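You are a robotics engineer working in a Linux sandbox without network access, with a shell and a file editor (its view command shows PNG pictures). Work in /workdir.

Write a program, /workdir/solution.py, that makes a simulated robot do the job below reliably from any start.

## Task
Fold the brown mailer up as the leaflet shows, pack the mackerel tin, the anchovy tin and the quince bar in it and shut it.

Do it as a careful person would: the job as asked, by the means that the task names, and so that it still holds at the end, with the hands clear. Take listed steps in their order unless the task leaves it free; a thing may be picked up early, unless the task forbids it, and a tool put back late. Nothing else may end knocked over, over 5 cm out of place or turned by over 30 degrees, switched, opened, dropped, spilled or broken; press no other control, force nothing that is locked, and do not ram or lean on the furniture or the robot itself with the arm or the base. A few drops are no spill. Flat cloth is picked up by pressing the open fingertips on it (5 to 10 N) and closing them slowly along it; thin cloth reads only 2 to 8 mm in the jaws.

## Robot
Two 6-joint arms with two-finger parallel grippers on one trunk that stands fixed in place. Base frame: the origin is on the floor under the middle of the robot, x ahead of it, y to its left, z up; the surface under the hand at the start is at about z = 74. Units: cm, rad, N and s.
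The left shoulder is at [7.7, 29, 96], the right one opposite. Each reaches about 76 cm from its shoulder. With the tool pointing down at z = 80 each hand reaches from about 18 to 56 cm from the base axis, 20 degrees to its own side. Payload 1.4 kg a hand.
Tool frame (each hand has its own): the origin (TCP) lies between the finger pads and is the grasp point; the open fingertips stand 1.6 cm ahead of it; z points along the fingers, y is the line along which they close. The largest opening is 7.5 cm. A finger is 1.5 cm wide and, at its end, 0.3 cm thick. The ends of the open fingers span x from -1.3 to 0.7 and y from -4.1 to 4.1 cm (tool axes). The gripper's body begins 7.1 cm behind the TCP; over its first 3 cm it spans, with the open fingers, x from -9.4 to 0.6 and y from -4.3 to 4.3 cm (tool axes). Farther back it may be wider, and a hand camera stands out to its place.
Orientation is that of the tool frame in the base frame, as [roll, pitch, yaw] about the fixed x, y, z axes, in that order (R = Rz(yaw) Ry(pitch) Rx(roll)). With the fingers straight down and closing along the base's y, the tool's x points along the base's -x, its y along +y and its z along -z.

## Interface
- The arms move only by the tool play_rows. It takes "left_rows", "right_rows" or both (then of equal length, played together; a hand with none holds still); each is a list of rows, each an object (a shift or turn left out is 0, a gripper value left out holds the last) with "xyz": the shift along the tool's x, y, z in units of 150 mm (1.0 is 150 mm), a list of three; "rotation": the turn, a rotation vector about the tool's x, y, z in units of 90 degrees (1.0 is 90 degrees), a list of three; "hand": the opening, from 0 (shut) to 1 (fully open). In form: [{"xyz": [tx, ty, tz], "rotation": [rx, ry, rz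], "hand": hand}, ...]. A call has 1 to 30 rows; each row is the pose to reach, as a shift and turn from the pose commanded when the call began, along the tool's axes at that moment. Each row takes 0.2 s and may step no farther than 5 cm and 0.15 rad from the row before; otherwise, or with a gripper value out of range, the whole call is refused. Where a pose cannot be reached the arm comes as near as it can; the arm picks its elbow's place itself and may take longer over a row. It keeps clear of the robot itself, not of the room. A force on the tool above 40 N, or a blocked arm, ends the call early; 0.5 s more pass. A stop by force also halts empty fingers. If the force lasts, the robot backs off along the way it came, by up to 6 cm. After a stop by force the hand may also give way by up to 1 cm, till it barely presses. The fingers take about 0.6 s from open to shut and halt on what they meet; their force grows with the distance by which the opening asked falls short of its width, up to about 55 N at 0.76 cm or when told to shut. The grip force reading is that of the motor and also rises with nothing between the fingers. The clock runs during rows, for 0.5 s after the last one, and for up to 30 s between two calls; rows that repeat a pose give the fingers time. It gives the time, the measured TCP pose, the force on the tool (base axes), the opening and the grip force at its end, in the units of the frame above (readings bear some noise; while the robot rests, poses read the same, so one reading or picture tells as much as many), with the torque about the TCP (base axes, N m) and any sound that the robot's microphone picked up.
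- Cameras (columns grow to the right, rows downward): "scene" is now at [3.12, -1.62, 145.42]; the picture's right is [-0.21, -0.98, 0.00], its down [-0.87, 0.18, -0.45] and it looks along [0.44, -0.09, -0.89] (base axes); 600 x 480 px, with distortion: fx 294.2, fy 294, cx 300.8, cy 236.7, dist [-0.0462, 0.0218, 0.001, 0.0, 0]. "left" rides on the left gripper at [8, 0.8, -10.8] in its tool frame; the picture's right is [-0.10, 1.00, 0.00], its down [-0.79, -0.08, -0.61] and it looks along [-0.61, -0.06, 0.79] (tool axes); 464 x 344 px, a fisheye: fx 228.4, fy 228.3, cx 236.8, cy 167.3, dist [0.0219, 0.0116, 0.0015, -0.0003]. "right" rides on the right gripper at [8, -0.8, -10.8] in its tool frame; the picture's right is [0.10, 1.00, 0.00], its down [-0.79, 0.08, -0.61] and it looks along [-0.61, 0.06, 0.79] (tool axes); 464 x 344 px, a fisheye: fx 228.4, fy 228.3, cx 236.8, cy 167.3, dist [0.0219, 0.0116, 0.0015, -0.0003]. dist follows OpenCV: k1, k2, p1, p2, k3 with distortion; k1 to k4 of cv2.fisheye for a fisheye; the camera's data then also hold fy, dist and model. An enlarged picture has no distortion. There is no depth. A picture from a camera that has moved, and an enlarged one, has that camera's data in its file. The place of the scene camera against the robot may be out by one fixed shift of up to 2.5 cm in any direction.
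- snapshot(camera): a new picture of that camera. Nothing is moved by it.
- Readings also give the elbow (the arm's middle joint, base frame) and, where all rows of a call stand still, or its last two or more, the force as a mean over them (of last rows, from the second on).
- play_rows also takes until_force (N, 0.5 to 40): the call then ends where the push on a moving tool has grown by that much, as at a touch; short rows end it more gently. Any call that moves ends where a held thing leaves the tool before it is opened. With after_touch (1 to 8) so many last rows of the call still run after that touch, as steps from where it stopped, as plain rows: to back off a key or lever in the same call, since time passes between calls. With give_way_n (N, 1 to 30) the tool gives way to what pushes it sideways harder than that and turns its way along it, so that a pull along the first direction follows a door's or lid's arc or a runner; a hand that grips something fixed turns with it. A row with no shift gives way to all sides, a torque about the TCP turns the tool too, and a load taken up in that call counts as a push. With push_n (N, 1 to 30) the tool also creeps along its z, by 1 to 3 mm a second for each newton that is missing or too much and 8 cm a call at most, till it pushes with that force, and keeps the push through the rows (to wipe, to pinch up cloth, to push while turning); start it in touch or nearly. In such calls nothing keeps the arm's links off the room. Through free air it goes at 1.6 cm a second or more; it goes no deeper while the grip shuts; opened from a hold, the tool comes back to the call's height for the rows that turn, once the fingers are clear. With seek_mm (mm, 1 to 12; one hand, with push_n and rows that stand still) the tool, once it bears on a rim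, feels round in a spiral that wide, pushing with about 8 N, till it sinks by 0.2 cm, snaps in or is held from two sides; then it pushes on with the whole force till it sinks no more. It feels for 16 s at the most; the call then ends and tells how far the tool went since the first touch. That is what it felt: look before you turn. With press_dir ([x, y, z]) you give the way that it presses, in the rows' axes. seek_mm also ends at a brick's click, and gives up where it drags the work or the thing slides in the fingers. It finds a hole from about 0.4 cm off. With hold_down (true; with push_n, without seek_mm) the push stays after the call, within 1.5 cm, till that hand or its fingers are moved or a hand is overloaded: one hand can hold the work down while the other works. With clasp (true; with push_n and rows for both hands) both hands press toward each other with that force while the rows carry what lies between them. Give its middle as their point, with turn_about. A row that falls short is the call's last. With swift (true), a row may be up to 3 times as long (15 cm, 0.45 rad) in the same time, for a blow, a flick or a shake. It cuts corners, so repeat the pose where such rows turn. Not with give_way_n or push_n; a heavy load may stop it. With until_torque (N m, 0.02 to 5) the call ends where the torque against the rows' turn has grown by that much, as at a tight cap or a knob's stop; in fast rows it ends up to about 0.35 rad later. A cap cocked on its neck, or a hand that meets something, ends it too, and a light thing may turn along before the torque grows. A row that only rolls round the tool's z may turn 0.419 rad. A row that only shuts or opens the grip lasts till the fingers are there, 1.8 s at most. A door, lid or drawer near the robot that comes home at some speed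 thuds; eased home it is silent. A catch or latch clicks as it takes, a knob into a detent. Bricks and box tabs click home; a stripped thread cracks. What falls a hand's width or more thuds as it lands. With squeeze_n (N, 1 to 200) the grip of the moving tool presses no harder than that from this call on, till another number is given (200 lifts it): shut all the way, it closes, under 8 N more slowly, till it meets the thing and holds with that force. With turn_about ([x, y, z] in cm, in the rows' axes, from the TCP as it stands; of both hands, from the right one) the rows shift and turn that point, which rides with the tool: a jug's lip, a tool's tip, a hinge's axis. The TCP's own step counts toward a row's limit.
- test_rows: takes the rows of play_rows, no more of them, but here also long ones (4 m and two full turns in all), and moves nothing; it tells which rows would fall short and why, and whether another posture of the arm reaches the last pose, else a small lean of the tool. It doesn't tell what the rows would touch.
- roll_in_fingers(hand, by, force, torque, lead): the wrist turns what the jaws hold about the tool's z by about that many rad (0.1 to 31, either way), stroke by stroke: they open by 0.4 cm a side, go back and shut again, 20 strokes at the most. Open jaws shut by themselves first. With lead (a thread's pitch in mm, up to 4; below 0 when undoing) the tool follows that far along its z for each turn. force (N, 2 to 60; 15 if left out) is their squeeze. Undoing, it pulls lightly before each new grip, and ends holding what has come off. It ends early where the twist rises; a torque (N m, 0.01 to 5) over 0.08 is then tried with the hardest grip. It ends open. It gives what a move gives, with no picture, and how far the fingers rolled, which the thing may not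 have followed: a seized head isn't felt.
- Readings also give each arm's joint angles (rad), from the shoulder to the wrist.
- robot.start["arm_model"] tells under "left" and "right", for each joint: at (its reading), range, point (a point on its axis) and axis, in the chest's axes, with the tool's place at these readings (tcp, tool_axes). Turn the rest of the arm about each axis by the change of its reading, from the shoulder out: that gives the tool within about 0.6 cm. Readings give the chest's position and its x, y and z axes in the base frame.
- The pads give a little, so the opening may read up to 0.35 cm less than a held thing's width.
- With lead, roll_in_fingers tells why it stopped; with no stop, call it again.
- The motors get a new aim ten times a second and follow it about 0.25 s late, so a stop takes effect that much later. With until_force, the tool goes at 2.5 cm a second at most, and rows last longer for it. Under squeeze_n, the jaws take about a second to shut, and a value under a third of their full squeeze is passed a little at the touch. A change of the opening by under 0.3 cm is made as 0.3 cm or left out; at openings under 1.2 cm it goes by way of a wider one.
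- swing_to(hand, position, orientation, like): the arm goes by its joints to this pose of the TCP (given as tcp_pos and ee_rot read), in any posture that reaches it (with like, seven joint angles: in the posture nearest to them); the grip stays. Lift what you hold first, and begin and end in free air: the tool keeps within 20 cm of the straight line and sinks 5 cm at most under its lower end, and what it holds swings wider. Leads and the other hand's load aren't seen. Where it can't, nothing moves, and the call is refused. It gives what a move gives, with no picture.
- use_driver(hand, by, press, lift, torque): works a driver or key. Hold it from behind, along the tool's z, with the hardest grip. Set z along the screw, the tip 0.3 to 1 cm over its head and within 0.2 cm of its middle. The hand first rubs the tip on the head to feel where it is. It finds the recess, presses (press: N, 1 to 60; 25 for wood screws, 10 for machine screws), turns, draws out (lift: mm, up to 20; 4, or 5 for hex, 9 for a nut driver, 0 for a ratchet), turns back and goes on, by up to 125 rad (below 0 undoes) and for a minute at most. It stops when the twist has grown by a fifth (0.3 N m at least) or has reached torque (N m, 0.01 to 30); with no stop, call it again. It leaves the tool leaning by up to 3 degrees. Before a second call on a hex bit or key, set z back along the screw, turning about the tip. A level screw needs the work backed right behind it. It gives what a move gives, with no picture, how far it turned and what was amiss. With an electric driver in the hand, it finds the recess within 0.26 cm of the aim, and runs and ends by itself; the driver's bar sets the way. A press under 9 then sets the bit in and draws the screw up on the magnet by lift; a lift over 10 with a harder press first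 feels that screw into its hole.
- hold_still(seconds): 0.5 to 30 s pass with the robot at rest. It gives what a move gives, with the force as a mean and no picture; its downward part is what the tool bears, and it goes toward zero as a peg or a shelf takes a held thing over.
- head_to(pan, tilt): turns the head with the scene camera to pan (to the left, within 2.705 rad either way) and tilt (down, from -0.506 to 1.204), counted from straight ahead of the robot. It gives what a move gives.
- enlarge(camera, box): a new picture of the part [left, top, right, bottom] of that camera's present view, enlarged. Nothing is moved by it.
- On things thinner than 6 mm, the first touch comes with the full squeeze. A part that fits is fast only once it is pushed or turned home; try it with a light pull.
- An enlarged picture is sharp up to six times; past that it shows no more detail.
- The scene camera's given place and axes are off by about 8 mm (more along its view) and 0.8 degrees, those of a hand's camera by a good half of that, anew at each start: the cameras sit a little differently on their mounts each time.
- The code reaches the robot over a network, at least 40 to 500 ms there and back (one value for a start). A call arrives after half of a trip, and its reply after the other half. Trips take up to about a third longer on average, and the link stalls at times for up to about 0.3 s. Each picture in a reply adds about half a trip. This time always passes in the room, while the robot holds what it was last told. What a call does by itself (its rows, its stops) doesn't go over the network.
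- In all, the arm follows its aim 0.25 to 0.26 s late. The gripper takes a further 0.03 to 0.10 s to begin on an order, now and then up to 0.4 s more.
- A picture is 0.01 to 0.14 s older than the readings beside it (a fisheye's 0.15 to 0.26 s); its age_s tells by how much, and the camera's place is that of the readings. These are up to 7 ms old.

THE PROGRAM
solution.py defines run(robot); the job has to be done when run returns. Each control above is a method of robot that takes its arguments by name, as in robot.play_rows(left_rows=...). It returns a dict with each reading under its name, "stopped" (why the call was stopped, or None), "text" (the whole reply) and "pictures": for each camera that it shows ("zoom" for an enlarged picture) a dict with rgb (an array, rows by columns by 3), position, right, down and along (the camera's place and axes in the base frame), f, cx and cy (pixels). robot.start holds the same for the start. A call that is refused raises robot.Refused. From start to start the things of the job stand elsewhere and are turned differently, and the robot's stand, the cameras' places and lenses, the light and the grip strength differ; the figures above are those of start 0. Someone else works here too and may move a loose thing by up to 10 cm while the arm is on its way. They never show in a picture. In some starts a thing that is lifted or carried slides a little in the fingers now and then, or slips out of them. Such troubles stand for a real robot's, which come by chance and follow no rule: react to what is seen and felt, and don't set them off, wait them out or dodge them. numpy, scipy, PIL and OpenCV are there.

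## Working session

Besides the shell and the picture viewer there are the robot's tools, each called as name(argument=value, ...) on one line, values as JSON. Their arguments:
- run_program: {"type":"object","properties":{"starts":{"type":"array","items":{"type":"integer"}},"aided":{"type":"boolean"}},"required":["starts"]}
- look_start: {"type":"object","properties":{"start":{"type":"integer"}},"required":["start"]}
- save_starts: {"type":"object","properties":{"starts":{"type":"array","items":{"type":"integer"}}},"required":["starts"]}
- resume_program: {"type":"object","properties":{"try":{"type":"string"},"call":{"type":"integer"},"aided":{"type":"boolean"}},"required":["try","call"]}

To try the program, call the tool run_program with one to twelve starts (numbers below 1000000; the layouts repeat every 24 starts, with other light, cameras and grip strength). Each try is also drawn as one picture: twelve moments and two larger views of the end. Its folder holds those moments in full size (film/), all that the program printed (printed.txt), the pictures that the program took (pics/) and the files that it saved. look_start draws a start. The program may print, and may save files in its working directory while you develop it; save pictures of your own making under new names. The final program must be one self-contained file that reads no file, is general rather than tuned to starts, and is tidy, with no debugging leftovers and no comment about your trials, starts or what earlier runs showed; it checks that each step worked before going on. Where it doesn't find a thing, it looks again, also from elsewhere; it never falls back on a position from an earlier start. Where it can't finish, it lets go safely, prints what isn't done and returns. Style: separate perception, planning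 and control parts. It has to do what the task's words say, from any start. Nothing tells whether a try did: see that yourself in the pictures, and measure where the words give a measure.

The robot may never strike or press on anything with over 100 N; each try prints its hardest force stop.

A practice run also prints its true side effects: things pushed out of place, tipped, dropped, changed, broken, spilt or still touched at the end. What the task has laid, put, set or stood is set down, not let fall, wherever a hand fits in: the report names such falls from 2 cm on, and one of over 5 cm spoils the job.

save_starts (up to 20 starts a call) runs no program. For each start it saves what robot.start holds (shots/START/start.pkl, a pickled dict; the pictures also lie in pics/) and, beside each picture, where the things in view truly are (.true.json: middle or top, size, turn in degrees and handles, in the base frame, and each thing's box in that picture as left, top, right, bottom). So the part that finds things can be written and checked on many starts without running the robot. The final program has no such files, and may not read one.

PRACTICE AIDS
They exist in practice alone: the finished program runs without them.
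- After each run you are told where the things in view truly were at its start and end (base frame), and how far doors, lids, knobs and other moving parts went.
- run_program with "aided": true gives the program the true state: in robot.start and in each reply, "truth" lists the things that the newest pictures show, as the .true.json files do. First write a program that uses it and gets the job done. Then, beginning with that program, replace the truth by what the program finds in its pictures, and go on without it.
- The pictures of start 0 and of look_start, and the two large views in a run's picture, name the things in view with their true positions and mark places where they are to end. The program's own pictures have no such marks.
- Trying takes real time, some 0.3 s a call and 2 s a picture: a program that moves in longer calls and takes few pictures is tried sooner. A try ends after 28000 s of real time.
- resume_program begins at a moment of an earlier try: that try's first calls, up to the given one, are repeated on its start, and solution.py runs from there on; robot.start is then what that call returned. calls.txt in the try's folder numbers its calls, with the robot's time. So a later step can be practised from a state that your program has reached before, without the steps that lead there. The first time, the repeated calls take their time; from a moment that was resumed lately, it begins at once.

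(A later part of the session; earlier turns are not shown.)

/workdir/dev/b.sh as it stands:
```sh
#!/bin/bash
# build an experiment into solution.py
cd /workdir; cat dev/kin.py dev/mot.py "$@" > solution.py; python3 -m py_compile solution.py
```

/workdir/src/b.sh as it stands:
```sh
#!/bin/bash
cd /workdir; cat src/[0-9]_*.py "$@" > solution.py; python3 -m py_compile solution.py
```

```bash
cd /workdir && sed -n 1,400p src/3_plan.py
```

```text
# ======================================================================================
# Planning
# ======================================================================================

@dataclass(frozen=True)
class Aim:
    """A point of the tool is to be at a place and push there with a force. No opening keeps the last one."""
    point: np.ndarray
    rotation: np.ndarray
    force: tuple = (0, 0, 0)
    opening: float = None
    tool_point: tuple = tuple(FINGERTIP)

    @property
    def position(self):
        return self.point - self.rotation @ self.tool_point

    def but(self, **changes):
        return replace(self, **{'opening': None, **changes})

    def slack(self, opening=None):
        return self.but(force=(0, 0, 0), opening=opening)

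    def shifted(self, by, opening=None):
        return replace(self.slack(opening), point=self.point + by)

    def drawn_back(self, distance, opening=None):
        return self.shifted(-distance * self.rotation[:, 2], opening)

    def toward(self, goal, part):
        start = self.position + self.rotation @ goal.tool_point
        return replace(goal, point=start + part * (goal.point - start),
                       rotation=self.rotation @ turned(*part * turn_vector(self.rotation.T @ goal.rotation)),
                       force=np.add(np.multiply(1 - part, self.force), np.multiply(part, goal.force)),
                       opening=self.opening if goal.opening is None else goal.opening)


@dataclass
class Move:
    """Aims for one hand or both, passed in step with each other."""
    paths: dict
    step: float = 2.0      # cm a row
    turn: float = 8.0      # degrees a row
    wait: int = 0          # rows at rest at the end
    squeeze: float = None  # limit of the grip's force from here on
    insist: float = 0.0    # the first hand's last push may grow to this force while the hand lags
    firm: bool = False     # a stop by force only ends the move
    holds: tuple = None    # what must be in the fingers afterwards: name, least and most width


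FULL_SQUEEZE = 200
PAD = 0.1  # from a fingertip's pad to its middle
FLAT_POSE = np.array([41.0, 12.0, 180.0])     # the front wall lies before the left hand
PRESSING_POSE = np.array([38.5, 20.0, 173.0])  # the left wrist can press that wall right over
LID_POSE = np.array([38.0, 7.0, 180.0])       # the right hand reaches under the lid
HALFWAY_POSE = np.array([39.0, 3.0, -120.0])  # the left hand hands over to the right one
WORK_POSE = np.array([39.0, 0.0, -90.0])      # the front wall faces the robot
SHUTTING_POSE = np.array([42.5, 0.0, -80.0])  # the right wrist can follow the lid down


class Frame:
    """The mailer's frame. For its left side it is mirrored, so that one plan serves both sides:
    the hand `near` works at +x and the hand `far` comes from -x."""

    def __init__(self, pose, side='right'):
        self.near, self.far = side, OTHER[side]
        self.origin = np.array([pose[0], pose[1], TABLE])
        self.axes = turned(z=pose[2]) @ np.diag([-SIDE[side], 1, 1])
        self.tool_mirror = np.diag([1, -SIDE[side], 1])

    def tilted(self, tilt):
        """The frame of a base that is lifted at its front."""
        frame = copy.copy(self)
        frame.origin, frame.axes = self.origin + 6.4 * cos_sin(tilt)[1] * UP, self.axes @ turned(x=-tilt)
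        return frame

    def point(self, x, y, z=0.0):
        return self.origin + self.axes @ (x, y, z)

    def local(self, point):
        return self.axes.T @ (point - self.origin)

    def aim(self, point, rotation, force=(0, 0, 0), opening=None, tool_point=FINGERTIP):
        return Aim(self.point(*point), self.axes @ rotation @ self.tool_mirror, self.axes @ force, opening,
                   self.tool_mirror @ tool_point)


def finger(offset):
    """The tool point at the tip of a finger that stands this far along the tool's y."""
    return FINGERTIP + (0, offset, 0)


def feasible(hand, aim, margin=0.1):
    joints = inverse_kinematics(hand, aim.position, aim.rotation)
    return joint_margin(joints) > margin and joints[2] > 0.65 and body_gap(*arm_spheres(hand, joints)) > 1.3


def rest_aim(hand):
    return Aim(np.array([27.0, 42.0 * SIDE[hand], 94.0]), leaning(0, 0, 180))


def plan_rest(*hands):
    yield Move({hand: [rest_aim(hand)] for hand in hands or SIDE}, step=4.5)


def plan_press(hand, aim, above):
    """Sets the shut fingers down and lets the force of the aim grow."""
    yield Move({hand: [aim.shifted(above * UP, 0), aim.shifted(1.7 * UP)]}, step=4)
    yield Move({hand: [aim.but(force=-4 * UP), aim]}, step=0.8)


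def plan_lift_off(hand, aim, distance=6):
    yield Move({hand: [aim.slack(), aim.shifted(UP), aim.shifted(UP).drawn_back(distance)]})


def plan_let_go(hand, aim, opening=3.3, distance=9):
    yield Move({hand: [aim.slack()] + [aim.slack(opening)] * 3 + [aim.drawn_back(distance)]}, squeeze=FULL_SQUEEZE)


def calibration_aims(hand, mailer, count=13):
    """Postures in free air, as unlike each other as can be, from which the hand's camera shows the blank."""
    target, options = Frame(mailer.pose).point(*PIVOT), []
    for x, y, z, tilt, toward, camera in itertools.product(
            (35, 45), (2, 16), (83, 89), (15, 35, 55), (80, 130, 180), range(0, 360, 45)):
        aim = Aim(np.array([x, y * SIDE[hand], z]), leaning(tilt, toward * SIDE[hand], camera))
        sight = aim.rotation.T @ (target - aim.position) - (8, 0, -10.8)
        if unit(sight) @ (-0.7, 0, 0.71) > 0.7 and feasible(hand, aim, 0.15):
            joints = inverse_kinematics(hand, aim.position, aim.rotation)
            centres, radii = arm_spheres(hand, joints)
            if (centres[:, 2] - radii).min() > TABLE + 6 and (centres[:, 0] + radii).max() < 57:
                options.append((unit(sight) @ (-0.45, 0, 0.89), joints * (1, 1, 1, 1, 2, 0.7), aim))
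    chosen = [max(options, key=lambda option: option[0])]
    while len(chosen) < count:
        chosen.append(max(options, key=lambda option: option[0] ** 3 * min(np.linalg.norm(option[1] - other[1])
                                                                           for other in chosen)))
    return [aim for _, _, aim in sorted(chosen, key=lambda option: option[1][5])]


# ---- Moving the goods. A place is x, y and yaw; a grip is x, y, the camera's side and the lean toward it.

PACKING_LEAN = 25
LEANS = (PACKING_LEAN, 12, 0, 38, -12)
GRASP_HEIGHT = 0.35


def on_table(place, height=0.0):
    return np.array([place[0], place[1], TABLE + height])


def hand_for(place):
    return 'left' if place[1] > 0 else 'right'


def reach_to(place):
    return math.dist(place[:2], shoulder(hand_for(place))[:2])


def homeward(hand, place):
    return heading_of(shoulder(hand) - on_table(place))


def grasp_aim(grip, lift=0.0):
    return Aim(on_table(grip, GRASP_HEIGHT + lift), leaning(grip[3], grip[2], grip[2]))


def width_of(good):
    return good.name, good.width - 0.5, good.width + 0.3


def grip_on(hand, place, leans=LEANS):
    """A grip across a good at this place; None if the hand cannot take it there."""
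    headings = sorted((place[2], place[2] + 180), key=lambda heading: abs(wrap(heading - homeward(hand, place))))
    for heading, lean in itertools.product(headings, leans):
        grip = np.array([*place[:2], heading, lean])
        if all(feasible(hand, grasp_aim(grip, lift).drawn_back(back)) for lift, back in ((0, 0), (4, 0), (0, 5), (0, 10))):
            return grip
    return None


def out_of_the_way(place):
    """Whether a good lies outside the room that the blank and the hands sweep."""
    pivot = Frame(FLAT_POSE).point(*PIVOT)
    nearest = pivot[0], np.clip(place[1], pivot[1] - 10, pivot[1])
    return math.dist(place[:2], nearest) > BLANK_RADIUS + 7 and abs(place[1]) > 27


def clearance(place, mailer, others):
    """How far a good's middle would be from the mailer and from the rim of other goods."""
    card = np.linalg.norm(cut_edges(mailer)[0][:, :2] - place[:2], axis=1).min()
    middle = math.dist(place[:2], mailer.pose[:2]) - 10
    return min([card, middle] + [math.dist(place[:2], other[:2]) - 5 for other in others])


def parking_place(place, mailer, others, lean=None):
    """A free place out of the way, within easy reach, for a good that is gripped with a lean or else slid."""
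    hand, sliding = hand_for(place), lean is None

    def merit(spot):
        way = np.linspace(place[:2], spot[:2], 9)[2 if sliding else 8:]
        room = [min(clearance(point, mailer, others), 7.5) for point in way]
        aside = not sliding and out_of_the_way(spot * (1, 0.94, 1))
        return 10 * room[-1] + 6 * min(room) - math.dist(place[:2], spot[:2]) + 25 * aside

    def within_reach(spot):
        if sliding:
            short = spot[:2] - 2.5 * level(spot[2])[:2]
            return all(grip_on(hand, (*short, place[2] + turn)) is not None for turn in (-10, 10))
        return grip_on(hand, spot, [lean]) is not None and grip_on(hand, spot, [PACKING_LEAN]) is not None

    spots = [np.array([x, y * SIDE[hand], homeward(hand, (x, y * SIDE[hand]))])
             for x in range(39, 64 if sliding else 52, 3) for y in range(12 if sliding else 39, 52, 3)]
    for spot in sorted(spots, key=merit, reverse=True):
        if math.dist(spot[:2], place[:2]) > 3 * sliding and within_reach(spot):
            return spot
    raise Mishap('there is no room to put a good aside')


def sliding_aim(hand, good, place):
    """Shut fingers on a good's top, the camera to one side so that the hand can lean far back."""
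    toward = homeward(hand, place)
    rotation = leaning(np.interp(reach_to(place), (36, 54, 64, 72, 76), (0, 25, 42, 58, 68)), toward, toward - 90 * SIDE[hand])
    return Aim(on_table(place, good.height), rotation, -min(good.squeeze - 0.5, 7) * UP)


def plan_slide(hand, good, place, goal):
    """Draws a good toward a goal with a fingertip on the far rim of its top. The fingertip creeps, and
    at the near rim it would tip the good over, so the stroke is short."""
    way = unit(on_table(goal) - on_table(place))
    to_rim = 1 / max(np.abs(cos_sin(heading_of(way) - place[2])) / (good.length / 2 - 0.4, good.width / 2 - 0.4))
    behind = max(part * to_rim for part in (0, 0.4, 0.7, 1) if not part or reach_to(on_table(place) - part * to_rim * way) < 73)
    stroke = min(math.dist(place[:2], goal[:2]) + 1, 1.5 * (behind + to_rim - 0.6) + 1)
    aims = [sliding_aim(hand, good, on_table(place) + (part * stroke - behind) * way) for part in (0, 0.5, 1)]
    yield from plan_press(hand, aims[0], 4)
    yield Move({hand: [aim.but(force=aim.force + 2.5 * way) for aim in aims[1:]]}, step=0.8)
    yield Move({hand: [aims[-1].slack(), aims[-1].shifted(7 * UP)]})


def plan_approach(hand, grip):
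    yield Move({hand: [grasp_aim(grip).drawn_back(10, FULL_OPENING)]}, step=4.5)


def plan_grasp(hand, good, grip):
    aim = grasp_aim(grip)
    yield Move({hand: [aim.shifted(3.5 * UP, FULL_OPENING)] * 2 + [aim.but(force=-2 * UP)]}, step=1)
    yield Move({hand: [aim.but(opening=good.width + 1.2)]}, squeeze=good.squeeze)
    yield Move({hand: [aim.but(opening=0)]}, wait=18, holds=width_of(good))


def plan_carry(hand, good, grip, goal, others):
    """Carries a good low over the table, turning it the way that the wrist can go."""
    way = np.linspace(grip[:2], goal[:2], 8)
    rolls = np.linspace(*(wrap(end[2] - homeward(hand, end)) for end in (grip, goal)), 8)
    lift = 4 if any(np.linalg.norm(way - other[:2], axis=1).min() < 12 for other in others) else 2
    yield Move({hand: [grasp_aim(grip, lift)]}, step=1, holds=width_of(good))
    yield Move({hand: [grasp_aim((*at, homeward(hand, at) + roll, grip[3]), lift) for at, roll in zip(way, rolls)]},
               step=2.5, holds=width_of(good))


def plan_set_down(hand, good, aim):
    yield Move({hand: [aim.shifted(UP), aim.but(force=-3 * UP)]}, step=1)
    yield Move({hand: [aim.slack(good.width + 0.9)] * 4 + [aim.shifted(3 * UP)]}, squeeze=FULL_SQUEEZE)
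    yield Move({hand: [aim.shifted(7 * UP).drawn_back(3)]})


def beside_box(hand, pose):
    """The grip with which a good waits before it is lifted over the side wall."""
    return np.array([*Frame(pose, hand).point(17.5, -0.5)[:2], pose[2] - 90, PACKING_LEAN])


def plan_into_box(hand, good, pose, spot):
    """Lifts a good over the side wall and sets it down with the grip at `spot` of the box."""
    def at(short, lift):
        return grasp_aim((*Frame(pose).point(spot[0], spot[1] - short)[:2], pose[2] - 90, PACKING_LEAN), lift)

    yield Move({hand: [grasp_aim(beside_box(hand, pose), 8), at(0.9, 8)]}, step=3, holds=width_of(good))
    yield Move({hand: [at(0.5, 5)]}, step=1)
    yield from plan_set_down(hand, good, at(0, spot[2]))


# ---- Sliding the flat blank

FINGER_SPOTS = [(0, -9), (0, 9.5), (0, 19), (0, 28)] + [(m * x, y) for m in (1, -1) for x, y in (
    (7, -9.5), (12.5, -9.3), (12.5, 9.3), (7.5, 3.5), (7.5, -3.5), (13.5, 3.5), (13.5, -3.5), (20.5, 3), (20.5, -3),
    (7, 9.5), (6.5, 16), (6.5, 22), (5, 28))]


def reaching(hand, point):
    """The hand leaning toward its shoulder, the more the farther off the point is."""
    far = math.dist(shoulder(hand)[:2], point[:2])
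    return leaning(min(np.interp(far, (40, 54, 64), (12, 35, 45)), 3 * (point[0] - 31)), *2 * [homeward(hand, point)])


def poses_between(pose, goal, part, count):
    """Poses for part of the way to a goal, turning about the pivot."""
    start, end = (np.append(Frame(p).point(*PIVOT)[:2], pose[2] + wrap(p[2] - pose[2])) for p in (pose, goal))
    return [np.append(Frame(p).point(*-PIVOT)[:2], p[2]) for p in np.linspace(start, start + part * (end - start), count)]


def sliding_tracks(pose, goal):
    """Tracks for two fingertips, far apart on the blank, that take it as far as they can toward a goal."""
    if np.linalg.norm(Frame(pose).point(*PIVOT) - Frame(goal).point(*PIVOT)) > 9:
        goal = np.append(Frame(goal).point(*PIVOT)[:2] - (turned(z=pose[2]) @ PIVOT)[:2], pose[2])
    turn, options = abs(wrap(goal[2] - pose[2])), []
    for part in np.array([1, 0.75, 0.5, 0.3]) * min(1.25, 75 / max(turn, 1)):
        frames = [Frame(p) for p in poses_between(pose, goal, part, 2 + int(turn * part / 12))]
        tracks = [np.array([frame.point(*spot, CARD) for frame in frames]) for spot in FINGER_SPOTS]
        left, right = ([track for track in tracks if 30 < track[:, 0].min() and track[:, 0].max() < 54
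                        and (track[:, 1] * SIDE[hand]).min() > -6
                        and all(feasible(hand, Aim(p, reaching(hand, p))) for p in track[[0, -1]])] for hand in SIDE)
        options += [(part * min(np.linalg.norm(a[0] - b[0]), 34) ** 1.5, {'left': a, 'right': b})
                    for a, b in itertools.product(left, right) if (a[:, 1] - b[:, 1]).min() > 15]
    if not options:
        raise Mishap('the blank lies out of reach')
    return max(options, key=lambda option: option[0])[1]


def plan_slide_blank(pose, goal, press):
    paths = {}
    for hand, track in sliding_tracks(pose, goal).items():
        ways = np.gradient(track, axis=0)
        ways /= np.maximum(np.linalg.norm(ways, axis=1, keepdims=True), 0.3)
        paths[hand] = [Aim(point, reaching(hand, point), press * (0.55 * way - UP)) for point, way in zip(track, ways)]
    yield Move({hand: [path[0].shifted(6 * UP, 0), path[0].shifted(1.5 * UP)] for hand, path in paths.items()}, step=4)
    yield Move({hand: [path[0].but(force=-press * UP)] for hand, path in paths.items()}, step=0.8)
    yield Move(paths)
    yield Move({hand: [path[-1].slack(), path[-1].shifted(5 * UP)] for hand, path in paths.items()})


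# ---- The front and back walls. Card springs back by almost half, so each crease is bent far past its angle.

FRONT_WALL = ('front wall', 0.1, 1.2)


def plan_lift_front_edge(pose, attempt):
    """The right hand holds the back wall down while a left fingertip pushes against the blank's front
    edge and takes it up by friction. The back crease gives, and the edge stays clear of the table."""
    frame, x, radius = Frame(pose), (5, 4, -2.5, 6)[attempt % 4], 19.06

    def at_edge(out, z, force=(0, 0), angle=0):
        rotation = turned(x=angle / 4) @ turned(z=12) @ turned(y=8) @ leaning(10, -90, 0)
        return frame.aim((x, 6.4 - out, z), rotation, (0, *force), FULL_OPENING, finger(FULL_OPENING / 2 + PAD))

    def on_arc(angle, push=8.0, lift=1.5, gap=0.0):
        c, s = cos_sin(angle)
        return at_edge((radius + gap) * c, (radius + gap) * s, (push * c + lift * s, lift * c - push * s), angle)

    def holding(brace=0):
        return frame.aim((x, 9.5, CARD), leaning(25, 90, 0), (0, -brace, -22))

    yield from plan_press('right', holding(), 7)
    yield Move({'left': [at_edge(radius + 2.5, 6), at_edge(radius + 1.4, 1.2)]}, step=4)
    yield Move({'left': [at_edge(radius + 1.4, 0, (0, -4))]}, step=1)
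    yield Move({'left': [at_edge(radius, 0, (9, -3))], 'right': [holding(4)]}, step=0.7)
    yield Move({'left': [on_arc(angle) for angle in (0, 1, 2.5, *np.linspace(5, 54, 8))]}, step=3)
    yield Move({'left': [on_arc(54, 0, 0), on_arc(54, 0, 0, 2.5)], 'right': [holding()]}, step=1.5)


def front_wall_aim(pose, angle, radius=3.0, press=0.0, opening=None):
    """The left hand's hold on the front wall, pushing with the middle of its pads."""
    c, s = cos_sin(angle)
    return Frame(pose).aim((2.5, -6.4 - (radius + 2) * c, CARD / 2 + (radius + 2) * s), leaning(90 - angle, -90, 0),
                           (0, 0, -press), opening, FINGERTIP - 2 * UP)


def plan_take_front_edge(pose, holder):
    """Pinches the raised front edge and bends the wall upright."""
    def under(out, z, opening=FULL_OPENING):
        return Frame(pose).aim((2.5, -6.4 - out, z), leaning(45, -90, 0), (0, 0, 0), opening, finger(opening / 2 + PAD))

    yield Move({'left': [under(11, 9), under(8, 1.2), under(5.5, 1.2), under(3.2, 3)]}, step=3)
    yield Move({'left': [under(2.8, 3.2, opening) for opening in (6, 4.5, 3, 1.5, 0)]}, wait=4, squeeze=FULL_SQUEEZE,
               holds=FRONT_WALL)
    yield from plan_lift_off('right', holder)
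    yield from plan_rest('right')
    yield Move({'left': [front_wall_aim(pose, angle, 3.5, press) for angle, press in (
        (45, 0), (60, 0), (75, 0), (90, 0), (100, 3), (80, 0), (58, 0))]}, holds=FRONT_WALL)


def plan_fold_front_wall(pose):
    """Grips the wall deeper and presses it over until its ears bend back."""
    def at(angle, press=2.0):
        drawn = ramp(angle, 70, 130) * np.append(PRESSING_POSE[:2] - pose[:2], wrap(PRESSING_POSE[2] - pose[2]))
        return front_wall_aim(pose + drawn, angle, press=press)

    yield Move({'left': [front_wall_aim(pose, 56, radius, 0, opening) for radius, opening in (
        (3.8, 1.9), (3.8, 1.9), (2.8, 1.9), (2.8, 0))]}, wait=3, holds=FRONT_WALL)
    yield Move({'left': [at(angle) for angle in (70, 85, 100, 115, 130, 138)]})
    yield Move({'left': [at(145, 12), at(150, 18), at(154, 23)]}, step=0.7, wait=3)
    yield Move({'left': [at(140), at(120, 0), at(100, 0), at(85)]}, holds=FRONT_WALL)


def front_grip(frame, angle, radius=3.2, press=0.0, opening=None, lean=26):
    """The far hand's hold on the standing front wall, leaning away from the other hand."""
    c, s = cos_sin(angle)
    return frame.aim((-3.3, -6.4 - radius * c, CARD / 2 + radius * s), turned(x=90 - angle) @ leaning(lean, 180, 180),
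                     (0, 0, -press), opening)


def plan_grip_front(hand, frame, mailer, upright=90, press=0, lean=26, radius=3.2, opening=3.8):
    """Takes the front wall as it stands and brings it to the angle `upright`, with the base on the table."""
```

```bash
cd /workdir && sed -n 400,750p src/3_plan.py
```

```text
    """Takes the front wall as it stands and brings it to the angle `upright`, with the base on the table."""
    def at(height, width):
        return front_grip(frame.tilted(mailer['tilt']), mailer['front'], height, 0, width, lean)

    yield Move({hand: [at(12, 4.4), at(8, 4.4), at(5.2, 4.4), at(radius, opening)]}, step=3)
    yield Move({hand: [at(radius, 0)]}, wait=4, squeeze=FULL_SQUEEZE, holds=FRONT_WALL)
    yield Move({hand: [front_grip(frame, upright, radius, press, 0, lean)]}, step=1.5, holds=FRONT_WALL)


def plan_slide_box(hand, aim, pose, goal):
    """Slides the mailer by the wall that a hand holds."""
    frame = Frame(pose)
    point, rotation = frame.local(aim.point), frame.axes.T @ aim.rotation
    poses = np.linspace(pose, (*goal[:2], pose[2] + wrap(goal[2] - pose[2])), 7)
    aims = [Frame(p).aim(point + 0.2 * UP, rotation, tool_point=aim.tool_point) for p in poses]
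    yield Move({hand: aims + [aims[-1].but(force=-3 * UP)]}, turn=6, holds=FRONT_WALL)


def back_wall_aim(frame, angle, radius, push=0.0, press=0.0):
    """The right hand's shut fingers on the outside of the back wall, or of the lid beyond it."""
    c, s = cos_sin(angle)
    return frame.aim((1.5, 6.4 + radius * c + 0.4 * s, CARD / 2 + radius * s - 0.2 * c),
                     leaning(np.interp(angle, (90, 150), (45, 8)), 90, 0), (0, -push * s, push * c - press), 0)


def plan_reach_under_lid(pose):
    frame = Frame(pose)
    under = [frame.aim((1.5, y, z), leaning(45, 90, 0), opening=0) for y, z in ((34.4, 7), (33.4, 1), (29.4, 1))]
    yield Move({'right': under + [back_wall_aim(frame, 14, 21)]}, step=3)


def base_finger(frame, y=-2.1, z=CARD, press=0, tilt=35):
    """The left hand's shut fingers on the base, leaning out of the way of the back wall."""
    return frame.aim((1.5, y, z), leaning(tilt, -90, 0), (0, 0, -press))


def plan_hold_base(pose, tilt):
    yield from plan_press('left', base_finger(Frame(pose), press=9, tilt=tilt), 8.6)
    yield Move({'left': [base_finger(Frame(pose), press=press) for press in (9, 9, 17)]}, turn=5)


def plan_fold_back_wall(pose, angle, attempt, holder):
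    frame = Frame(pose)

    def at(*args):
        return back_wall_aim(frame, *args)

    if angle < 40:
        yield Move({'right': [at(a, 21, 0.5) for a in range(25, 80, 10)] + [at(80, 15, 1)]}, step=3)
    else:
        yield Move({'right': [at(angle - 25, 16), at(angle - 15, 11)]}, step=4)
    yield Move({'right': [at(85, 9, 2), at(90, 5.2, 3), at(105, 5.2, 4), at(120, 5.2, 4), at(135, 5.2, 5), at(138, 5.2, 5, 5)]})
    yield Move({'left': [holder.slack()] + [base_finger(frame, y, z) for y, z in ((-3, 1.5), (-6.5, 7.5), (-21, 8))]}, step=3)
    yield Move({'right': [at(145, 5.2, 4, 10), at(155, 5.2, 4, 12), at(165, 5.2, 4, 19 + 3 * attempt)]},
               step=0.6, wait=3, firm=True)
    yield Move({'right': [at(150, 5.2, 3), at(135, 5.2, 2), at(120, 5.2, 1), at(100, 5.2), at(80, 5.2), at(35, 14)]}, step=1.5)


# ---- The ears and the side walls

END = {'front': -1, 'back': 1}
WALLS = tuple(END)


def base_hold(frame):
    return frame.aim((-4.5, -1.5, CARD), turned(x=20) @ leaning(15, 180, -100), (0, 0, -15))


def plan_fold_ear(frame, end, wall):
    """Shut fingers push an ear round until it lies against its wall, which stands at the angle `wall`."""
    sign = END[end]
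    postures = {'back': ((35, 35, 27, 27), (0, -15, -65, -90), (260, 240, 215, 205)),
                'front': ((15, 18, 20, 14), (0, -20, -45, 0), (195, 210, 215, 190))}[end]

    def at(angle, push=0.0, z=2.6, radius=4.2):
        c, s = cos_sin(angle)
        hinge = np.array([10, sign * (6.4 + 2.6 * cos_sin(wall)[0]), z])
        outside = np.array([s, sign * c, 0])
        rotation = leaning(*(np.interp(angle, (0, 45, 110, 170), values) for values in postures))
        return frame.aim(hinge + radius * np.array([c, -sign * s, 0]) + 0.5 * outside, rotation, -push * outside, 0)

    yield Move({frame.near: [at(0, z=12, radius=9), at(-55).drawn_back(7), at(-55)]}, step=3)
    yield Move({frame.near: [at(angle, 1.5) for angle in np.linspace(-25, 175, 11)]})
    yield Move({frame.near: [at(angle) for angle in (150, 125, 100, 75)] + [at(60, z=8, radius=7)]}, step=2.5)


def plan_right_wall(frame, end, wall):
    """The fingers' slanted edges stroke an ear down by its top, which sets the ear's wall upright."""
    def at(angle, press=0.0, pull=0.0, above=0.0):
        c, s = cos_sin(angle)
        y = 6.4 + 5.9 * c - 3.3 * s
        opening = min(FULL_OPENING, y + 0.3)
        return frame.aim((10.6, END[end] * (y - opening / 2 - 0.2), 5.9 * s + 3.3 * c + above), leaning(45, 0, 180),
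                         (0, -END[end] * pull, -press), opening, (-2.7, 0, -0.55))

    yield Move({frame.near: [at(wall, above=4), at(wall, above=1.5)]}, step=3, wait=1)
    yield Move({frame.near: [at(wall, 4)]}, step=0.6)
    yield Move({frame.near: [at(angle, 5, 1) for angle in np.linspace(wall, 95, 7)[1:]]})
    yield Move({frame.near: [at(85, above=0.5), at(80, above=4)]}, step=1.5)


def side_aim(frame, x, z, tilt, force=(0, 0), opening=0.0, pad=0.0, back=22.0, y=-1.0):
    """At a side wall, leaning outward by `tilt` and away from the lid by `back`. The place is that of
    the outer fingertip if `pad` is -1, of the inner one if it is 1."""
    return frame.aim((x, y, z), turned(y=tilt) @ leaning(back, -90, -90), (force[0], 0, force[1]), opening,
                     finger(pad * opening / 2))


def raising_aim(frame, angle):
    """Under the unbent side. At first its edge rests on the fingers' flank; later their tip bears on it."""
    (c, s), (flank_c, flank_s) = cos_sin(angle), cos_sin(max(angle, 44))
    depth, tilt, back = (np.interp(angle, (45, 80), ends) for ends in ((2.7, 3.3), (58, 45), (5, 22)))
    return side_aim(frame, 10.33 + 13.2 * c - depth * flank_c + 0.35 * flank_s,
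                    0.15 + 13.2 * s - depth * flank_s - 0.35 * flank_c, tilt, (-1.5 * s, 1.5 * c), back=back)


def plan_lift_side(frame):
    """The far hand tilts the box by its front wall; the near one slips under the flat side and bends it
    up so far that its edge stays clear of the table."""
    grip, corner = front_grip(frame, 88), frame.point(-23, 6.4)
    tilt = frame.axes @ turned(x=-7) @ turned(y=-7) @ frame.axes.T
    tilted = grip.but(point=corner + tilt @ (grip.point - corner), rotation=tilt @ grip.rotation, force=2 * UP)
    yield Move({frame.near: [side_aim(frame, 28, 11, 40, back=5)]}, step=4)
    yield Move({frame.far: [grip, tilted]}, step=1, holds=FRONT_WALL)
    yield Move({frame.near: [side_aim(frame, x, 1.1, 58, back=5, y=-2.5) for x in (27, 20.3)]}, step=3)
    yield Move({frame.far: [grip, front_grip(frame, 90, press=12)]}, step=1, holds=FRONT_WALL)
    yield Move({frame.near: [raising_aim(frame, angle) for angle in (15, 28, 40, 18)]
                + [side_aim(frame, 27, 3, 55, back=5), side_aim(frame, 27, 12, 40, back=5)]})


def plan_turn_side_over(frame):
    """Raises the outer wall and bends the inner one over the ears."""
    def braced(force):
        return front_grip(frame, 90).but(force=frame.axes @ (force, 0, -15))

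    def over(angle, push):
        c, s = cos_sin(angle)
        radius = np.interp(angle, (45, 90), (3.1, 5.4))
        return side_aim(frame, 10.33 - radius * s + 0.35 * c, 6.45 + radius * c + 0.2 * s, 45 - angle / 6,
                        (-push * c - s, -push * s), np.interp(angle, (20, 60, 90), (0, 6, 6.6)), 1)

    yield Move({frame.near: [side_aim(frame, x, z, tilt, back=5) for x, z, tilt in ((28, 11, 40), (27, 1, 58), (21, 1, 58))],
                frame.far: [braced(0)]}, step=3)
    yield Move({frame.near: [raising_aim(frame, angle) for angle in range(15, 91, 15)]})
    yield Move({frame.near: [over(0, 4), over(15, 7), over(30, 6)], frame.far: [braced(5)]}, step=1)
    yield Move({frame.near: [over(angle, 7 - angle / 30) for angle in (45, 60, 75, 90)], frame.far: [braced(0)]}, step=1)


def plan_regain_side(frame, outer):
    """For a side that has sprung back half rolled: the outer finger pushes the outer wall upright again."""
    def at(angle, push=0.0):
        c, s = cos_sin(angle)
        return side_aim(frame, 10.48 + 4.8 * c, max(4.8 * s, 0.5), np.interp(angle, (60, 90), (56, 42)),
                        (-push * s, push * c), FULL_OPENING, -1, np.interp(angle, (45, 80), (5, 22)))

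    start = at(outer - 20)
    yield Move({frame.near: [start.drawn_back(9).shifted(5 * UP, FULL_OPENING), start.shifted(frame.axes @ (5, 0, 1)), start],
                frame.far: [front_grip(frame, 90, press=15)]}, step=3)
    yield Move({frame.near: [at(angle, 3.5) for angle in np.linspace(outer, 90, 5)]}, step=1, insist=7)


def plan_roll_side_down(frame):
    """Rolls the inner wall down between the two fingers."""
    def down(angle):
        c, s = cos_sin(angle)
        tilt = np.interp(angle, (0, 70), (30, 0))
        opening = (4.9 * c + 0.85 + 0.1 * s) / cos_sin(tilt)[0]
        return side_aim(frame, 10.48, 6.4 - 4.9 * s - opening * cos_sin(tilt)[1], tilt,
                        (-2, -np.interp(angle, (0, 55, 75), (4, 2.5, 7))), opening, -1)

    yield Move({frame.near: [down(angle) for angle in (0, 15, 30, 42, 52, 60)]}, step=0.5, turn=3)
    yield Move({frame.near: [down(angle) for angle in (66, 70, 74, 78, 82, 86)]}, wait=1)


def plan_lock_side(frame, squeeze):
    """Squeezes the double wall low down until its tabs are over the slots, and rubs them down into these."""
    def shut(z, press):
        return side_aim(frame, 10, z, 0, (-1, -press))

    def loose(z, lift=0):
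        return side_aim(frame, 10.48, z, 0, (-1.5, lift), 1.6, -1)

    yield Move({frame.near: [shut(1.8, 0)]}, wait=6, squeeze=squeeze, holds=('double wall', 0.65, 2.5))
    yield Move({frame.near: [shut(1.3, 16), shut(1, 26)]}, step=0.7, wait=2, firm=True)
    yield Move({frame.near: [shut(1.3, 0), loose(1.3), loose(1.3), loose(2.2, 3)]}, step=0.7)


def plan_leave_side(frame):
    """Opens wide, for a side that has not locked springs out against the fingers."""
    aim = side_aim(frame, 10.5, 2.5, 0, opening=FULL_OPENING)
    yield Move({frame.near: [aim] * 4 + [aim.drawn_back(10)]}, squeeze=FULL_SQUEEZE)


def ridge_aim(frame, press, y=0.0):
    """The fingers' slanted edges on a rolled side's top."""
    return frame.aim((10, y, 6.7), leaning(45, 0, 180), (0, 0, -press), 0, (-2.2, 0, -0.05))


def plan_press_ridge(frame):
    aim = ridge_aim(frame, 25)
    yield Move({frame.near: [aim.shifted(5 * UP, 0), aim.shifted(1.5 * UP)]}, step=4)
    yield Move({frame.near: [aim]}, step=0.7, wait=2, firm=True)
    yield from plan_lift_off(frame.near, aim)


# ---- The lid

PINCHING_LID = leaning(60, 0, 182)
LID_AND_WING = ('lid with its wing', 0.38, 1.6)
LID_ON_FINGER, LID_FOR_TUCKING = 77, 52


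def wing_aim(frame, angle, push=0.0, radius=3.7, height=4.85, opening=None, lid=0.0):
    """The front finger on the outside of a wing, that high up the lid; the other finger passes behind the lid."""
    c, s = cos_sin(angle)
    along, outside, swung = np.array([c, -s, 0]), np.array([s, c, 0]), turned(x=lid)
    if opening is None:
        opening = np.interp(angle, (0, 60, 100, 150), (0, 6, 6, 4))
    rotation = turned(z=np.interp(angle, (40, 120), (-20, 0))) @ leaning(60, 0, np.interp(angle, (60, 140), (205, 182)))
    return frame.aim((9.2, 6.4, 6.45) + swung @ (height * UP + radius * along + 0.3 * outside), swung @ rotation,
                     push * swung @ (0.2 * along - outside), opening, finger(-opening / 2))


def plan_hold_packed_box(frame):
    """The far hand holds the front wall by its top, above the goods."""
    yield from plan_grip_front(frame.far, frame, Mailer(front=90), press=15, radius=4.2, opening=2.4)


def plan_fold_wing(frame, wing):
    """Pushes a wing round from the angle at which it stands, and squeezes it flat against the lid."""
    def at(angle, push=0.0, **kwargs):
        return wing_aim(frame, angle, push * (wing < 15 or angle > wing + 20), **kwargs)

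    yield Move({frame.near: [at(0, radius=11, height=8.5), at(-25, radius=9, height=6.5), at(-35, radius=4.7)]}, step=3)
    for angles, push, most in (((-5, 10, 25, 40), 4.5, 11), ((60,), 4.2, 7), ((80,), 4, 7), ((100, 115, 130, 145), 3.5, 7)):
        yield Move({frame.near: [at(angle, push) for angle in angles]}, step=1, insist=most)
    yield Move({frame.near: [at(160, radius=3.3, opening=1.9), at(180, radius=2.5, opening=0)]}, wait=15, squeeze=30,
               holds=LID_AND_WING)


def plan_leave_wing(frame):
    yield Move({frame.near: [wing_aim(frame, angle, radius=radius, opening=opening) for angle, radius, opening in (
        (160, 3, 2.3), (140, 3.7, 4.5), (120, 4, 6.8), (85, 5, 6.8), (45, 9, 6.8))]}, step=0.8, squeeze=FULL_SQUEEZE)


def plan_take_lid(frame):
    """Moves the right hand's hold on the lid and its flattened wing farther from the hinge."""
    yield Move({'right': [wing_aim(frame, angle, 0, radius, height, opening) for angle, radius, height, opening in (
        (160, 3, 4.85, 2.3), (135, 3.8, 4.85, 4.5), (135, 3.8, 8.85, 4.5), (160, 3.5, 8.35, 1.9), (180, 3.3, 8.15, 0))]},
               step=1, wait=4, squeeze=FULL_SQUEEZE, holds=LID_AND_WING)
    yield Move({'right': [lid_hold(frame, 0)]})
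    yield from plan_let_go('left', front_grip(frame, 90, 4.2), 2, 6)


def plan_retake_lid(frame, lid):
    """Takes a lid that has sprung back ajar, while the left fingers stand beside the box as a stop."""
    stop = frame.aim((-11.3, -1, 2.5), leaning(20, 180, 180), opening=0)
    yield Move({'left': [stop.drawn_back(12, 0), stop.shifted(frame.axes @ (-2, 0, 0)), stop]}, step=3)
    beside = wing_aim(frame, 80, 0, 3.4, 9.5, 6, lid)
    yield Move({'right': [beside.drawn_back(8, 6), beside]}, step=3)
    yield Move({'right': [wing_aim(frame, angle, push, 3.6, height, opening, lid) for angle, push, height, opening in (
        (135, 2.5, 9, 4.5), (160, 2.5, 8.5, 1.9), (180, 0, 8.3, 0))], 'left': [stop.but(force=frame.axes @ (1.5, 0, 0))]},
               step=1, wait=4, squeeze=FULL_SQUEEZE, holds=LID_AND_WING)
    yield Move({'left': [stop, stop.drawn_back(12)], 'right': [lid_hold(frame, lid)]})


def lid_hold(frame, angle, press=8.0, brace=0.0, opening=None, x=6.2, through=0.0):
    """The right hand's hold on the lid. It presses `through` the place that far from the hinge."""
    c, s = cos_sin(angle)
    return frame.aim((x, 6.4 - through * s, 6.45 + through * c), turned(x=angle) @ PINCHING_LID, (0, -brace, -press),
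                     opening, FINGERTIP - (7.9 - through) * PINCHING_LID.T @ UP)


def flap_aim(frame, lid, flap, push=0.0, radius=3.6, gap=0.0, x=-1.5):
    """The left hand's shut fingers on the outside of the tuck flap. They push a little toward its
    edge, for a fingertip that slips toward the crease loses its lever."""
    (c, s), (flap_c, flap_s) = cos_sin(lid), cos_sin(lid + flap)
    along, outside = np.array([0, -flap_s, flap_c]), np.array([0, flap_c, flap_s])
    point = np.array([x, 6.4 - 12.44 * s, 6.45 + 12.44 * c]) + radius * along + (0.45 + gap) * outside
    return frame.aim(point, turned(x=np.interp(lid + flap, (135, 189), (0, 35))) @ leaning(50, 180, 180),
                     push * (0.25 * along - outside), 0)


def lid_top_aim(frame, hand, along, lid, press=0.0):
    c, s = cos_sin(lid)
    x, toward, camera = (-3, 180, 250) if hand == 'left' else (5, 0, -70)
    return frame.aim((x, 6.4 - along * s, 6.7 + along * c), leaning(35, toward, camera), (0, 0, -press), 0)


def plan_lower_lid(frame, lid):
    """Bends the lid down until the finger under it rests on the side wall."""
    yield Move({'left': [flap_aim(frame, 60, 0, gap=3, x=-20)]}, step=3)
    yield Move({'right': [lid_hold(frame, angle, 7) for angle in range(10, 71, 10) if angle > lid]
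                + [lid_hold(frame, LID_ON_FINGER, 8, through=6)]}, holds=LID_AND_WING)


def plan_crease_flap(frame, flap):
    """Bends a flap that is still straight down in front of the box, and raises the lid until its edge clears the wall."""
    def at(angle, push=0.0, gap=0.0, lid=LID_ON_FINGER):
        return flap_aim(frame, lid, angle, push, 3.9, gap)

    yield Move({'left': [at(0, gap=3)]}, step=3)
    if flap < 20:
        for angle, push in ((4, 1.5), (17, 6), (30, 6), (45, 6), (62, 6)):
            yield Move({'left': [at(angle, push)]}, step=1, insist=1.8 * push)
        yield Move({'left': [at(40), at(10, gap=1)]})
    yield Move({'right': [lid_hold(frame, lid, 5) for lid in (65, 50)], 'left': [at(10, 0, 1.5, lid) for lid in (65, 50)]},
               holds=LID_AND_WING)


def plan_tuck_flap(frame, flap):
    """Folds the flap past the square and keeps it so while the lid comes down, until its edge is inside."""
    for angle, push in [(flap + 10, 1)] + [(angle, 6) for angle in (55, 70, 85, 100, 120) if angle > flap + 20]:
        yield Move({'left': [flap_aim(frame, LID_FOR_TUCKING + 2, angle, push, 4)], 'right': [lid_hold(frame, 50, 7, angle / 25)]},
                   step=1, insist=push + 3)
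    lids = (56, 62, 68, 74)
    yield Move({'left': [flap_aim(frame, lid, 118, 5.5, 3.3) for lid in lids], 'right': [lid_hold(frame, lid, 8, 5) for lid in lids]},
               step=1)


def plan_press_lid_home(frame):
    """The left hand holds the box down by its hinge while the right one slips out and presses the lid shut."""
    holding, front = lid_top_aim(frame, 'left', 1.8, 75, 10), lid_top_aim(frame, 'right', 10, 75)
    yield Move({'left': [flap_aim(frame, 73, 100, radius=3), flap_aim(frame, 73, 98, radius=3, gap=2),
                         flap_aim(frame, 65, 50, radius=3, gap=2), lid_top_aim(frame, 'left', 10, 75).shifted(3 * UP)],
                'right': [lid_hold(frame, 74, 5)]})
    yield from plan_press('left', holding, 2.5)
    yield Move({'right': [lid_hold(frame, 72, 0)] + [lid_hold(frame, 72, 0, opening=1.5)] * 2 + [lid_hold(frame, 72, 0, x=15)],
                'left': [holding.but(force=frame.axes @ (-3, 0, -10))]}, squeeze=FULL_SQUEEZE)
    yield Move({'right': [front.shifted(frame.axes @ (10, 0, 4), 0), front.shifted(3 * UP)]}, step=3)
    yield Move({'right': [lid_top_aim(frame, 'right', 10, lid, press) for lid, press in ((75, 2), (83, 5), (91, 12))],
                'left': [lid_top_aim(frame, 'left', 1.8, 90, 4)]}, step=1, wait=2)
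    yield from plan_lift_off('left', lid_top_aim(frame, 'left', 1.8, 90))
    yield from plan_lift_off('right', lid_top_aim(frame, 'right', 10, 90))


def plan_push_lid_down(frame, lid):
    """For a lid whose flap is inside already."""
    yield from plan_press('right', lid_top_aim(frame, 'right', 10, lid, 3), 4)
    yield Move({'right': [lid_top_aim(frame, 'right', 10, 91, 12)]}, step=1, wait=2)
    yield from plan_lift_off('right', lid_top_aim(frame, 'right', 10, 90))


def side_view_aim(frame):
    """From here the left hand's camera shows the lid against the table."""
    return frame.aim((-19, -1, 24), leaning(40, 180, 180), opening=FULL_OPENING)
```

```bash
cd /workdir && cat dev/log.py && cat dev/many.sh dev/lg dev/res && src/b.sh dev/log.py && wc solution.py && (nohup dev/many.sh "9" > tmp/many9.txt 2>&1 &)
```

```text
# ---------------- development add-on: logging, checkpoints, oracle
import pickle, os, sys, time, copy
np.set_printoptions(precision=2, suppress=True, linewidth=200)
TRUE={'front':'front wall','back':'back wall','lid':'lid','flap':'tuck flap'}
for s_ in SIDE: TRUE.update({s_+' front ear':s_+' front ear',s_+' back ear':s_+' back ear',s_+' wing':s_+' lid wing',s_+' outer':s_+' outer wall',s_+' top':s_+' wall top',s_+' inner':s_+' inner wall'})
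AB={n:{'front':'F','back':'B','lid':'Ld','flap':'Tk'}.get(n) or ''.join(w[0] for w in n.split()) for n in TRUE}
class D: T={}; n=0; last={}; out=None; looks=0; film=None; job=None; noise=0.; rng=np.random.default_rng(0); pic=None; tag=''
def vs(v,n=1): return ','.join(f'{x:.{n}f}' for x in v)
def log(*a):
    if D.out is None: D.out=open('log.txt','w')
    D.out.write(' '.join(map(str,a))+'\n'); D.out.flush()
_print=print
def print(*a): log('!!',*a); _print(D.n,*a)
def is_local(arms): return getattr(type(arms.robot),'local',0)
def keep(r):
    for t in r.get('truth') or []: D.T[t['name'].replace('brown mailer ','')]=t
def true_mailer():
    if 'brown mailer' not in D.T: return None
    t=D.T['brown mailer']; return Mailer({n:D.T[k]['now']-t['tilt']*(n=='back' and D.T[k]['now']<50) for n,k in TRUE.items() if k in D.T},x=t['centre'][0],y=t['centre'][1],yaw=t['yaw'],tilt=t['tilt'],z=t['centre'][2]-74.15)
def changes(m,last):
    s=''
    if m is None: return s
    now=np.array([m['x'],m['y'],m['z'],m['yaw']/4,m['tilt']/4])
    if abs(now-last.get('box',0)).max()>.29: last['box']=now; s+=f"box {vs(now[:2])},{m['yaw']:.0f} "+(f"z{m['z']:.1f} t{m['tilt']:.0f} " if abs(m['tilt'])>1 else '')
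    for n,a in AB.items():
        if abs(m[n]-last.get(n,0))>2.5: last[n]=m[n]; s+=f"{a}={m[n]:.0f} "
    return s
_call,_play,_look,_achieve,_picture=Arms.call,Arms.play,Job.look,Job.achieve,Eyes.picture
def call(self,name,**k):
    D.n+=1; r=_call(self,name,**k); keep(r)
    if r.get('heard'): log('   heard',r['heard'])
    if r.get('stopped'): log('   stop',r['stopped'][:90])
    if 'out of reach' in r['text']: log('   ',[l for l in r['text'].split('\n') if 'out of reach' in l][0][:220])
    if name in('snapshot','enlarge') and not is_local(self): D.pic=r['pictures']['zoom' if name=='enlarge' else k['camera']]
    return r
def state(arms,tag,hands=()):
    m=true_mailer(); s=f'{D.n} {tag} '+changes(m,D.last); m=m or (D.job and D.job.mailer)
    for g in GOODS:
        if g.name in D.T:
            t=D.T[g.name]; now=np.array([*t['centre'],t['yaw']/8,t['tilt']/8])
            if abs(now-D.last.get(g,0)).max()>.5: D.last[g]=now; s+=f"{g.name[0]}:{vs(now[:3]-(0,0,74))},{t['yaw']:.0f}"+(f" t{t['tilt']} " if t['tilt']>2 else ' ')
    for h in hands if m else ():
        fr=Frame(m.pose); a=arms.aims[h]; p,R=arms.errors[h].true_pose(arms.joints(h)); p=p+R@a.tool_point
        s+=f"|{h[0]} {vs(fr.local(p))}"
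        if np.linalg.norm(p-a.point)>.6: s+=f" d{vs(fr.axes.T@(p-a.point))}"
        s+=f" w{arms.opening(h)} " if .02<arms.opening(h)<7.3 else ' '
    if is_local(arms):
        s+='  '+arms.robot.touched()
        if D.film: arms.robot.view(f'{D.n} {tag}'[:30],**D.film)
    log(s)
def run_(self,*plans):
    for plan in plans:
        for i,move in enumerate(plan):
            try: self.play(move)
            finally: state(self,f"{getattr(plan,'__name__','plan_move')[5:]}{i}",move.paths)
def record(kind,arms,**k):
    if is_local(arms): return
    os.makedirs('rec',exist_ok=True); p=dict(D.pic); p['rgb']=cv2.imencode('.png',np.asarray(p['rgb']))[1]
    pickle.dump(dict(k,pic=p,truth=copy.deepcopy(D.T),joints={h:arms.joints(h) for h in SIDE},opening={h:arms.opening(h) for h in SIDE},read={h:arms.read_pose(h) for h in SIDE},
                     errors={h:e.__dict__ for h,e in arms.errors.items()},correction=D.job.eyes.correction,tag=D.tag),open(f'rec/{D.n:04d}_{kind}.pkl','wb'))
D.skip=None; D.until=None; D.ckdir='rec'
class Done(Exception): pass
def achieve(self,what,*a,**k):
    if D.skip and what!=D.skip: return
    if D.until and D.until in what and not D.skip: raise Done
    D.skip=None; D.job=self; D.tag=what; A=self.arms; log(f"== {what} (call {D.n}, {A.readings['clock']:.0f}s)"); os.makedirs(D.ckdir,exist_ok=True)
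    pickle.dump(dict(n=D.n,T=D.T,mailer=self.mailer and dict(self.mailer),places={g.name:p for g,p in self.places.items()},errors={h:e.__dict__ for h,e in A.errors.items()},commanded=A.commanded,sim=is_local(A) and A.robot,
          aims={h:x.__dict__ for h,x in A.aims.items()},correction=self.eyes.correction,readings={k:v for k,v in A.readings.items() if k!='pictures'},what=what),open(f"{D.ckdir}/ck{what.replace(' ','_') if is_local(A) else D.n}.pkl",'wb'))
    return _achieve(self,what,*a,**k)
def resume(robot,path):
    d=pickle.load(open(path,'rb')); robot=robot or d['sim']
    class R: start=d['readings']
    job=D.job=Job(R()); A=job.arms; A.robot=robot; D.n=d['n']; D.T=d['T']; job.mailer=Mailer(d['mailer']); job.places={g:d['places'][g.name] for g in GOODS if g.name in d['places']}
    A.errors={h:ArmErrors(**e) for h,e in d['errors'].items()}; A.commanded=d['commanded']; A.aims={h:Aim(**x) for h,x in d['aims'].items()}; job.eyes.correction=d['correction']; D.skip=d['what']
    if not is_local(A): job.eyes.wide=job.eyes.picture('snapshot',camera='scene')
    job.stand_ready=lambda:None; log(changes(true_mailer(),D.last))
    return job
Arms.call,Arms.run,Job.achieve=call,run_,achieve
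_follow,_near,_find_good,_find_blank,_calibrate=Eyes.follow_mailer,Eyes.good_near,Eyes.find_good,Eyes.find_blank,Eyes.calibrate
def true_place(g): t=D.T[g.name]; return np.array([*t['centre'][:2],t['yaw']])
def seen(m,unsure):
    t=true_mailer(); ks=[k for k in ('x','y','yaw',*unsure) if not t or abs(wrap(m[k]-t[k]))>dict(x=.8,y=.8,yaw=2,back=3).get(k,7)]
    if ks: log('   seen',*[f"{AB.get(k,k)}={m[k]:.{int(len(k)<2)}f}" for k in ks])
def follow(self,guesses,unsure):
    if D.oracle:
        self.arms.call('snapshot'); t=true_mailer()
        return guesses[0].but({k:t[k]+D.noise*D.rng.normal()*dict(x=.15,y=.15,yaw=.5,back=1).get(k,2) for k in ('x','y','yaw',*unsure)})
    try: m=guesses[0]; m=_follow(self,guesses,unsure); seen(m,unsure); return m
    finally: record('mailer',self.arms,expected=dict(guesses[0]),unsure=unsure,found=dict(m))
_lid=Eyes.follow_lid
def follow_lid(self,m):
    if D.oracle: return follow(self,[m],('lid','flap'))
    f=_lid(self,m); log('   side view',vs([f['lid'],f['flap']])); return f
_hand_view=Eyes.hand_view
def hand_view(self,hand):
    v=_hand_view(self,hand)
    if D.tag=='shut the lid': record('lid',self.arms,place=v[0].place,expected=dict(D.job.mailer))
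    return v
Eyes.follow_lid,Eyes.hand_view=follow_lid,hand_view
def near(self,good,place,hand=None,floor=0.):
    if is_local(self.arms):
        self.arms.call('snapshot'); p=true_place(good); return p if math.dist(p[:2],place[:2])<12 else None
    p=_near(self,good,place,hand,floor); record('good',self.arms,good=good.name,near=place,hand=hand,floor=floor,found=p)
    if p is not None and good.name in D.T:
        e=p-true_place(good); e[2]=wrap(2*e[2])/2
        if hand or abs(e/(1,1,10)).max()>.6: log('   good',good.name[0],hand,'err',vs(e))
    elif hand or floor: log('   good',good.name[0],hand,None if p is None else vs(p))
    return p
def calibrate(self):
    m=_calibrate(self); log('   cal',vs(m.pose,2),true_mailer() and vs(true_mailer().pose,2),*[vs(np.degrees(e.offsets))+' '+vs(e.shift) for e in self.arms.errors.values()],vs(self.correction)); return m
Eyes.follow_mailer,Eyes.good_near,Eyes.calibrate=follow,near,calibrate
D.oracle='fit_mailer' not in globals()
def go_local():
    global LID_AND_WING
    D.oracle=True; LID_AND_WING=('lid with its wing',.29,1.6)
    Eyes.find_good=lambda s,g:true_place(g); Eyes.find_blank=Eyes.calibrate=lambda s:true_mailer(); Eyes.turn_head=lambda s,pan=0:None
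#!/bin/bash
# dev/many.sh "seeds" args...
cd /workdir; src/b.sh dev/log.py || exit; export OMP_NUM_THREADS=1; S=$1; shift
echo $S | tr ' ' '\n' | xargs -P2 -I{} sh -c "python3 dev/loc.py {} $* > tmp/o{}.txt 2>&1"; for s in $S; do grep -v "backing off\|folded, packed" tmp/o$s.txt | awk '{l[NR]=$0} END{for(i=1;i<=NR;i++) if(i<=2||i>NR-2) print l[i]}' | cut -c1-150; done
#!/bin/bash
# dev/lg run from to : log lines of calls from..to
f=$(ls /workdir/runs/$1/log.txt 2>/dev/null || echo /workdir/tmp/L$1.txt)
awk -v a=$2 -v b=$3 '{if($1~/^[0-9]+$/)n=$1; if(n>=a&&n<=b)print}' $f | grep -Ev "^[0-9]+ [a-z_]+[0-9] ( ?\|[lr] [-0-9.,]+( w[0-9.]+)? ?)+$" | sed 's/ *$//' | cut -c1-${4:-165}
#!/bin/bash
# dev/res RUN CALL [until words] : build solution.py that resumes from that checkpoint
cd /workdir; printf "def run(robot):\n    D.until='$3'\n    try: resume(robot,'/workdir/runs/$1/rec/ck$2.pkl').carry_out()\n    except Done: pass\n" > tmp/res.py; src/b.sh dev/log.py tmp/res.py $4
  2172  12649 110747 solution.py
```

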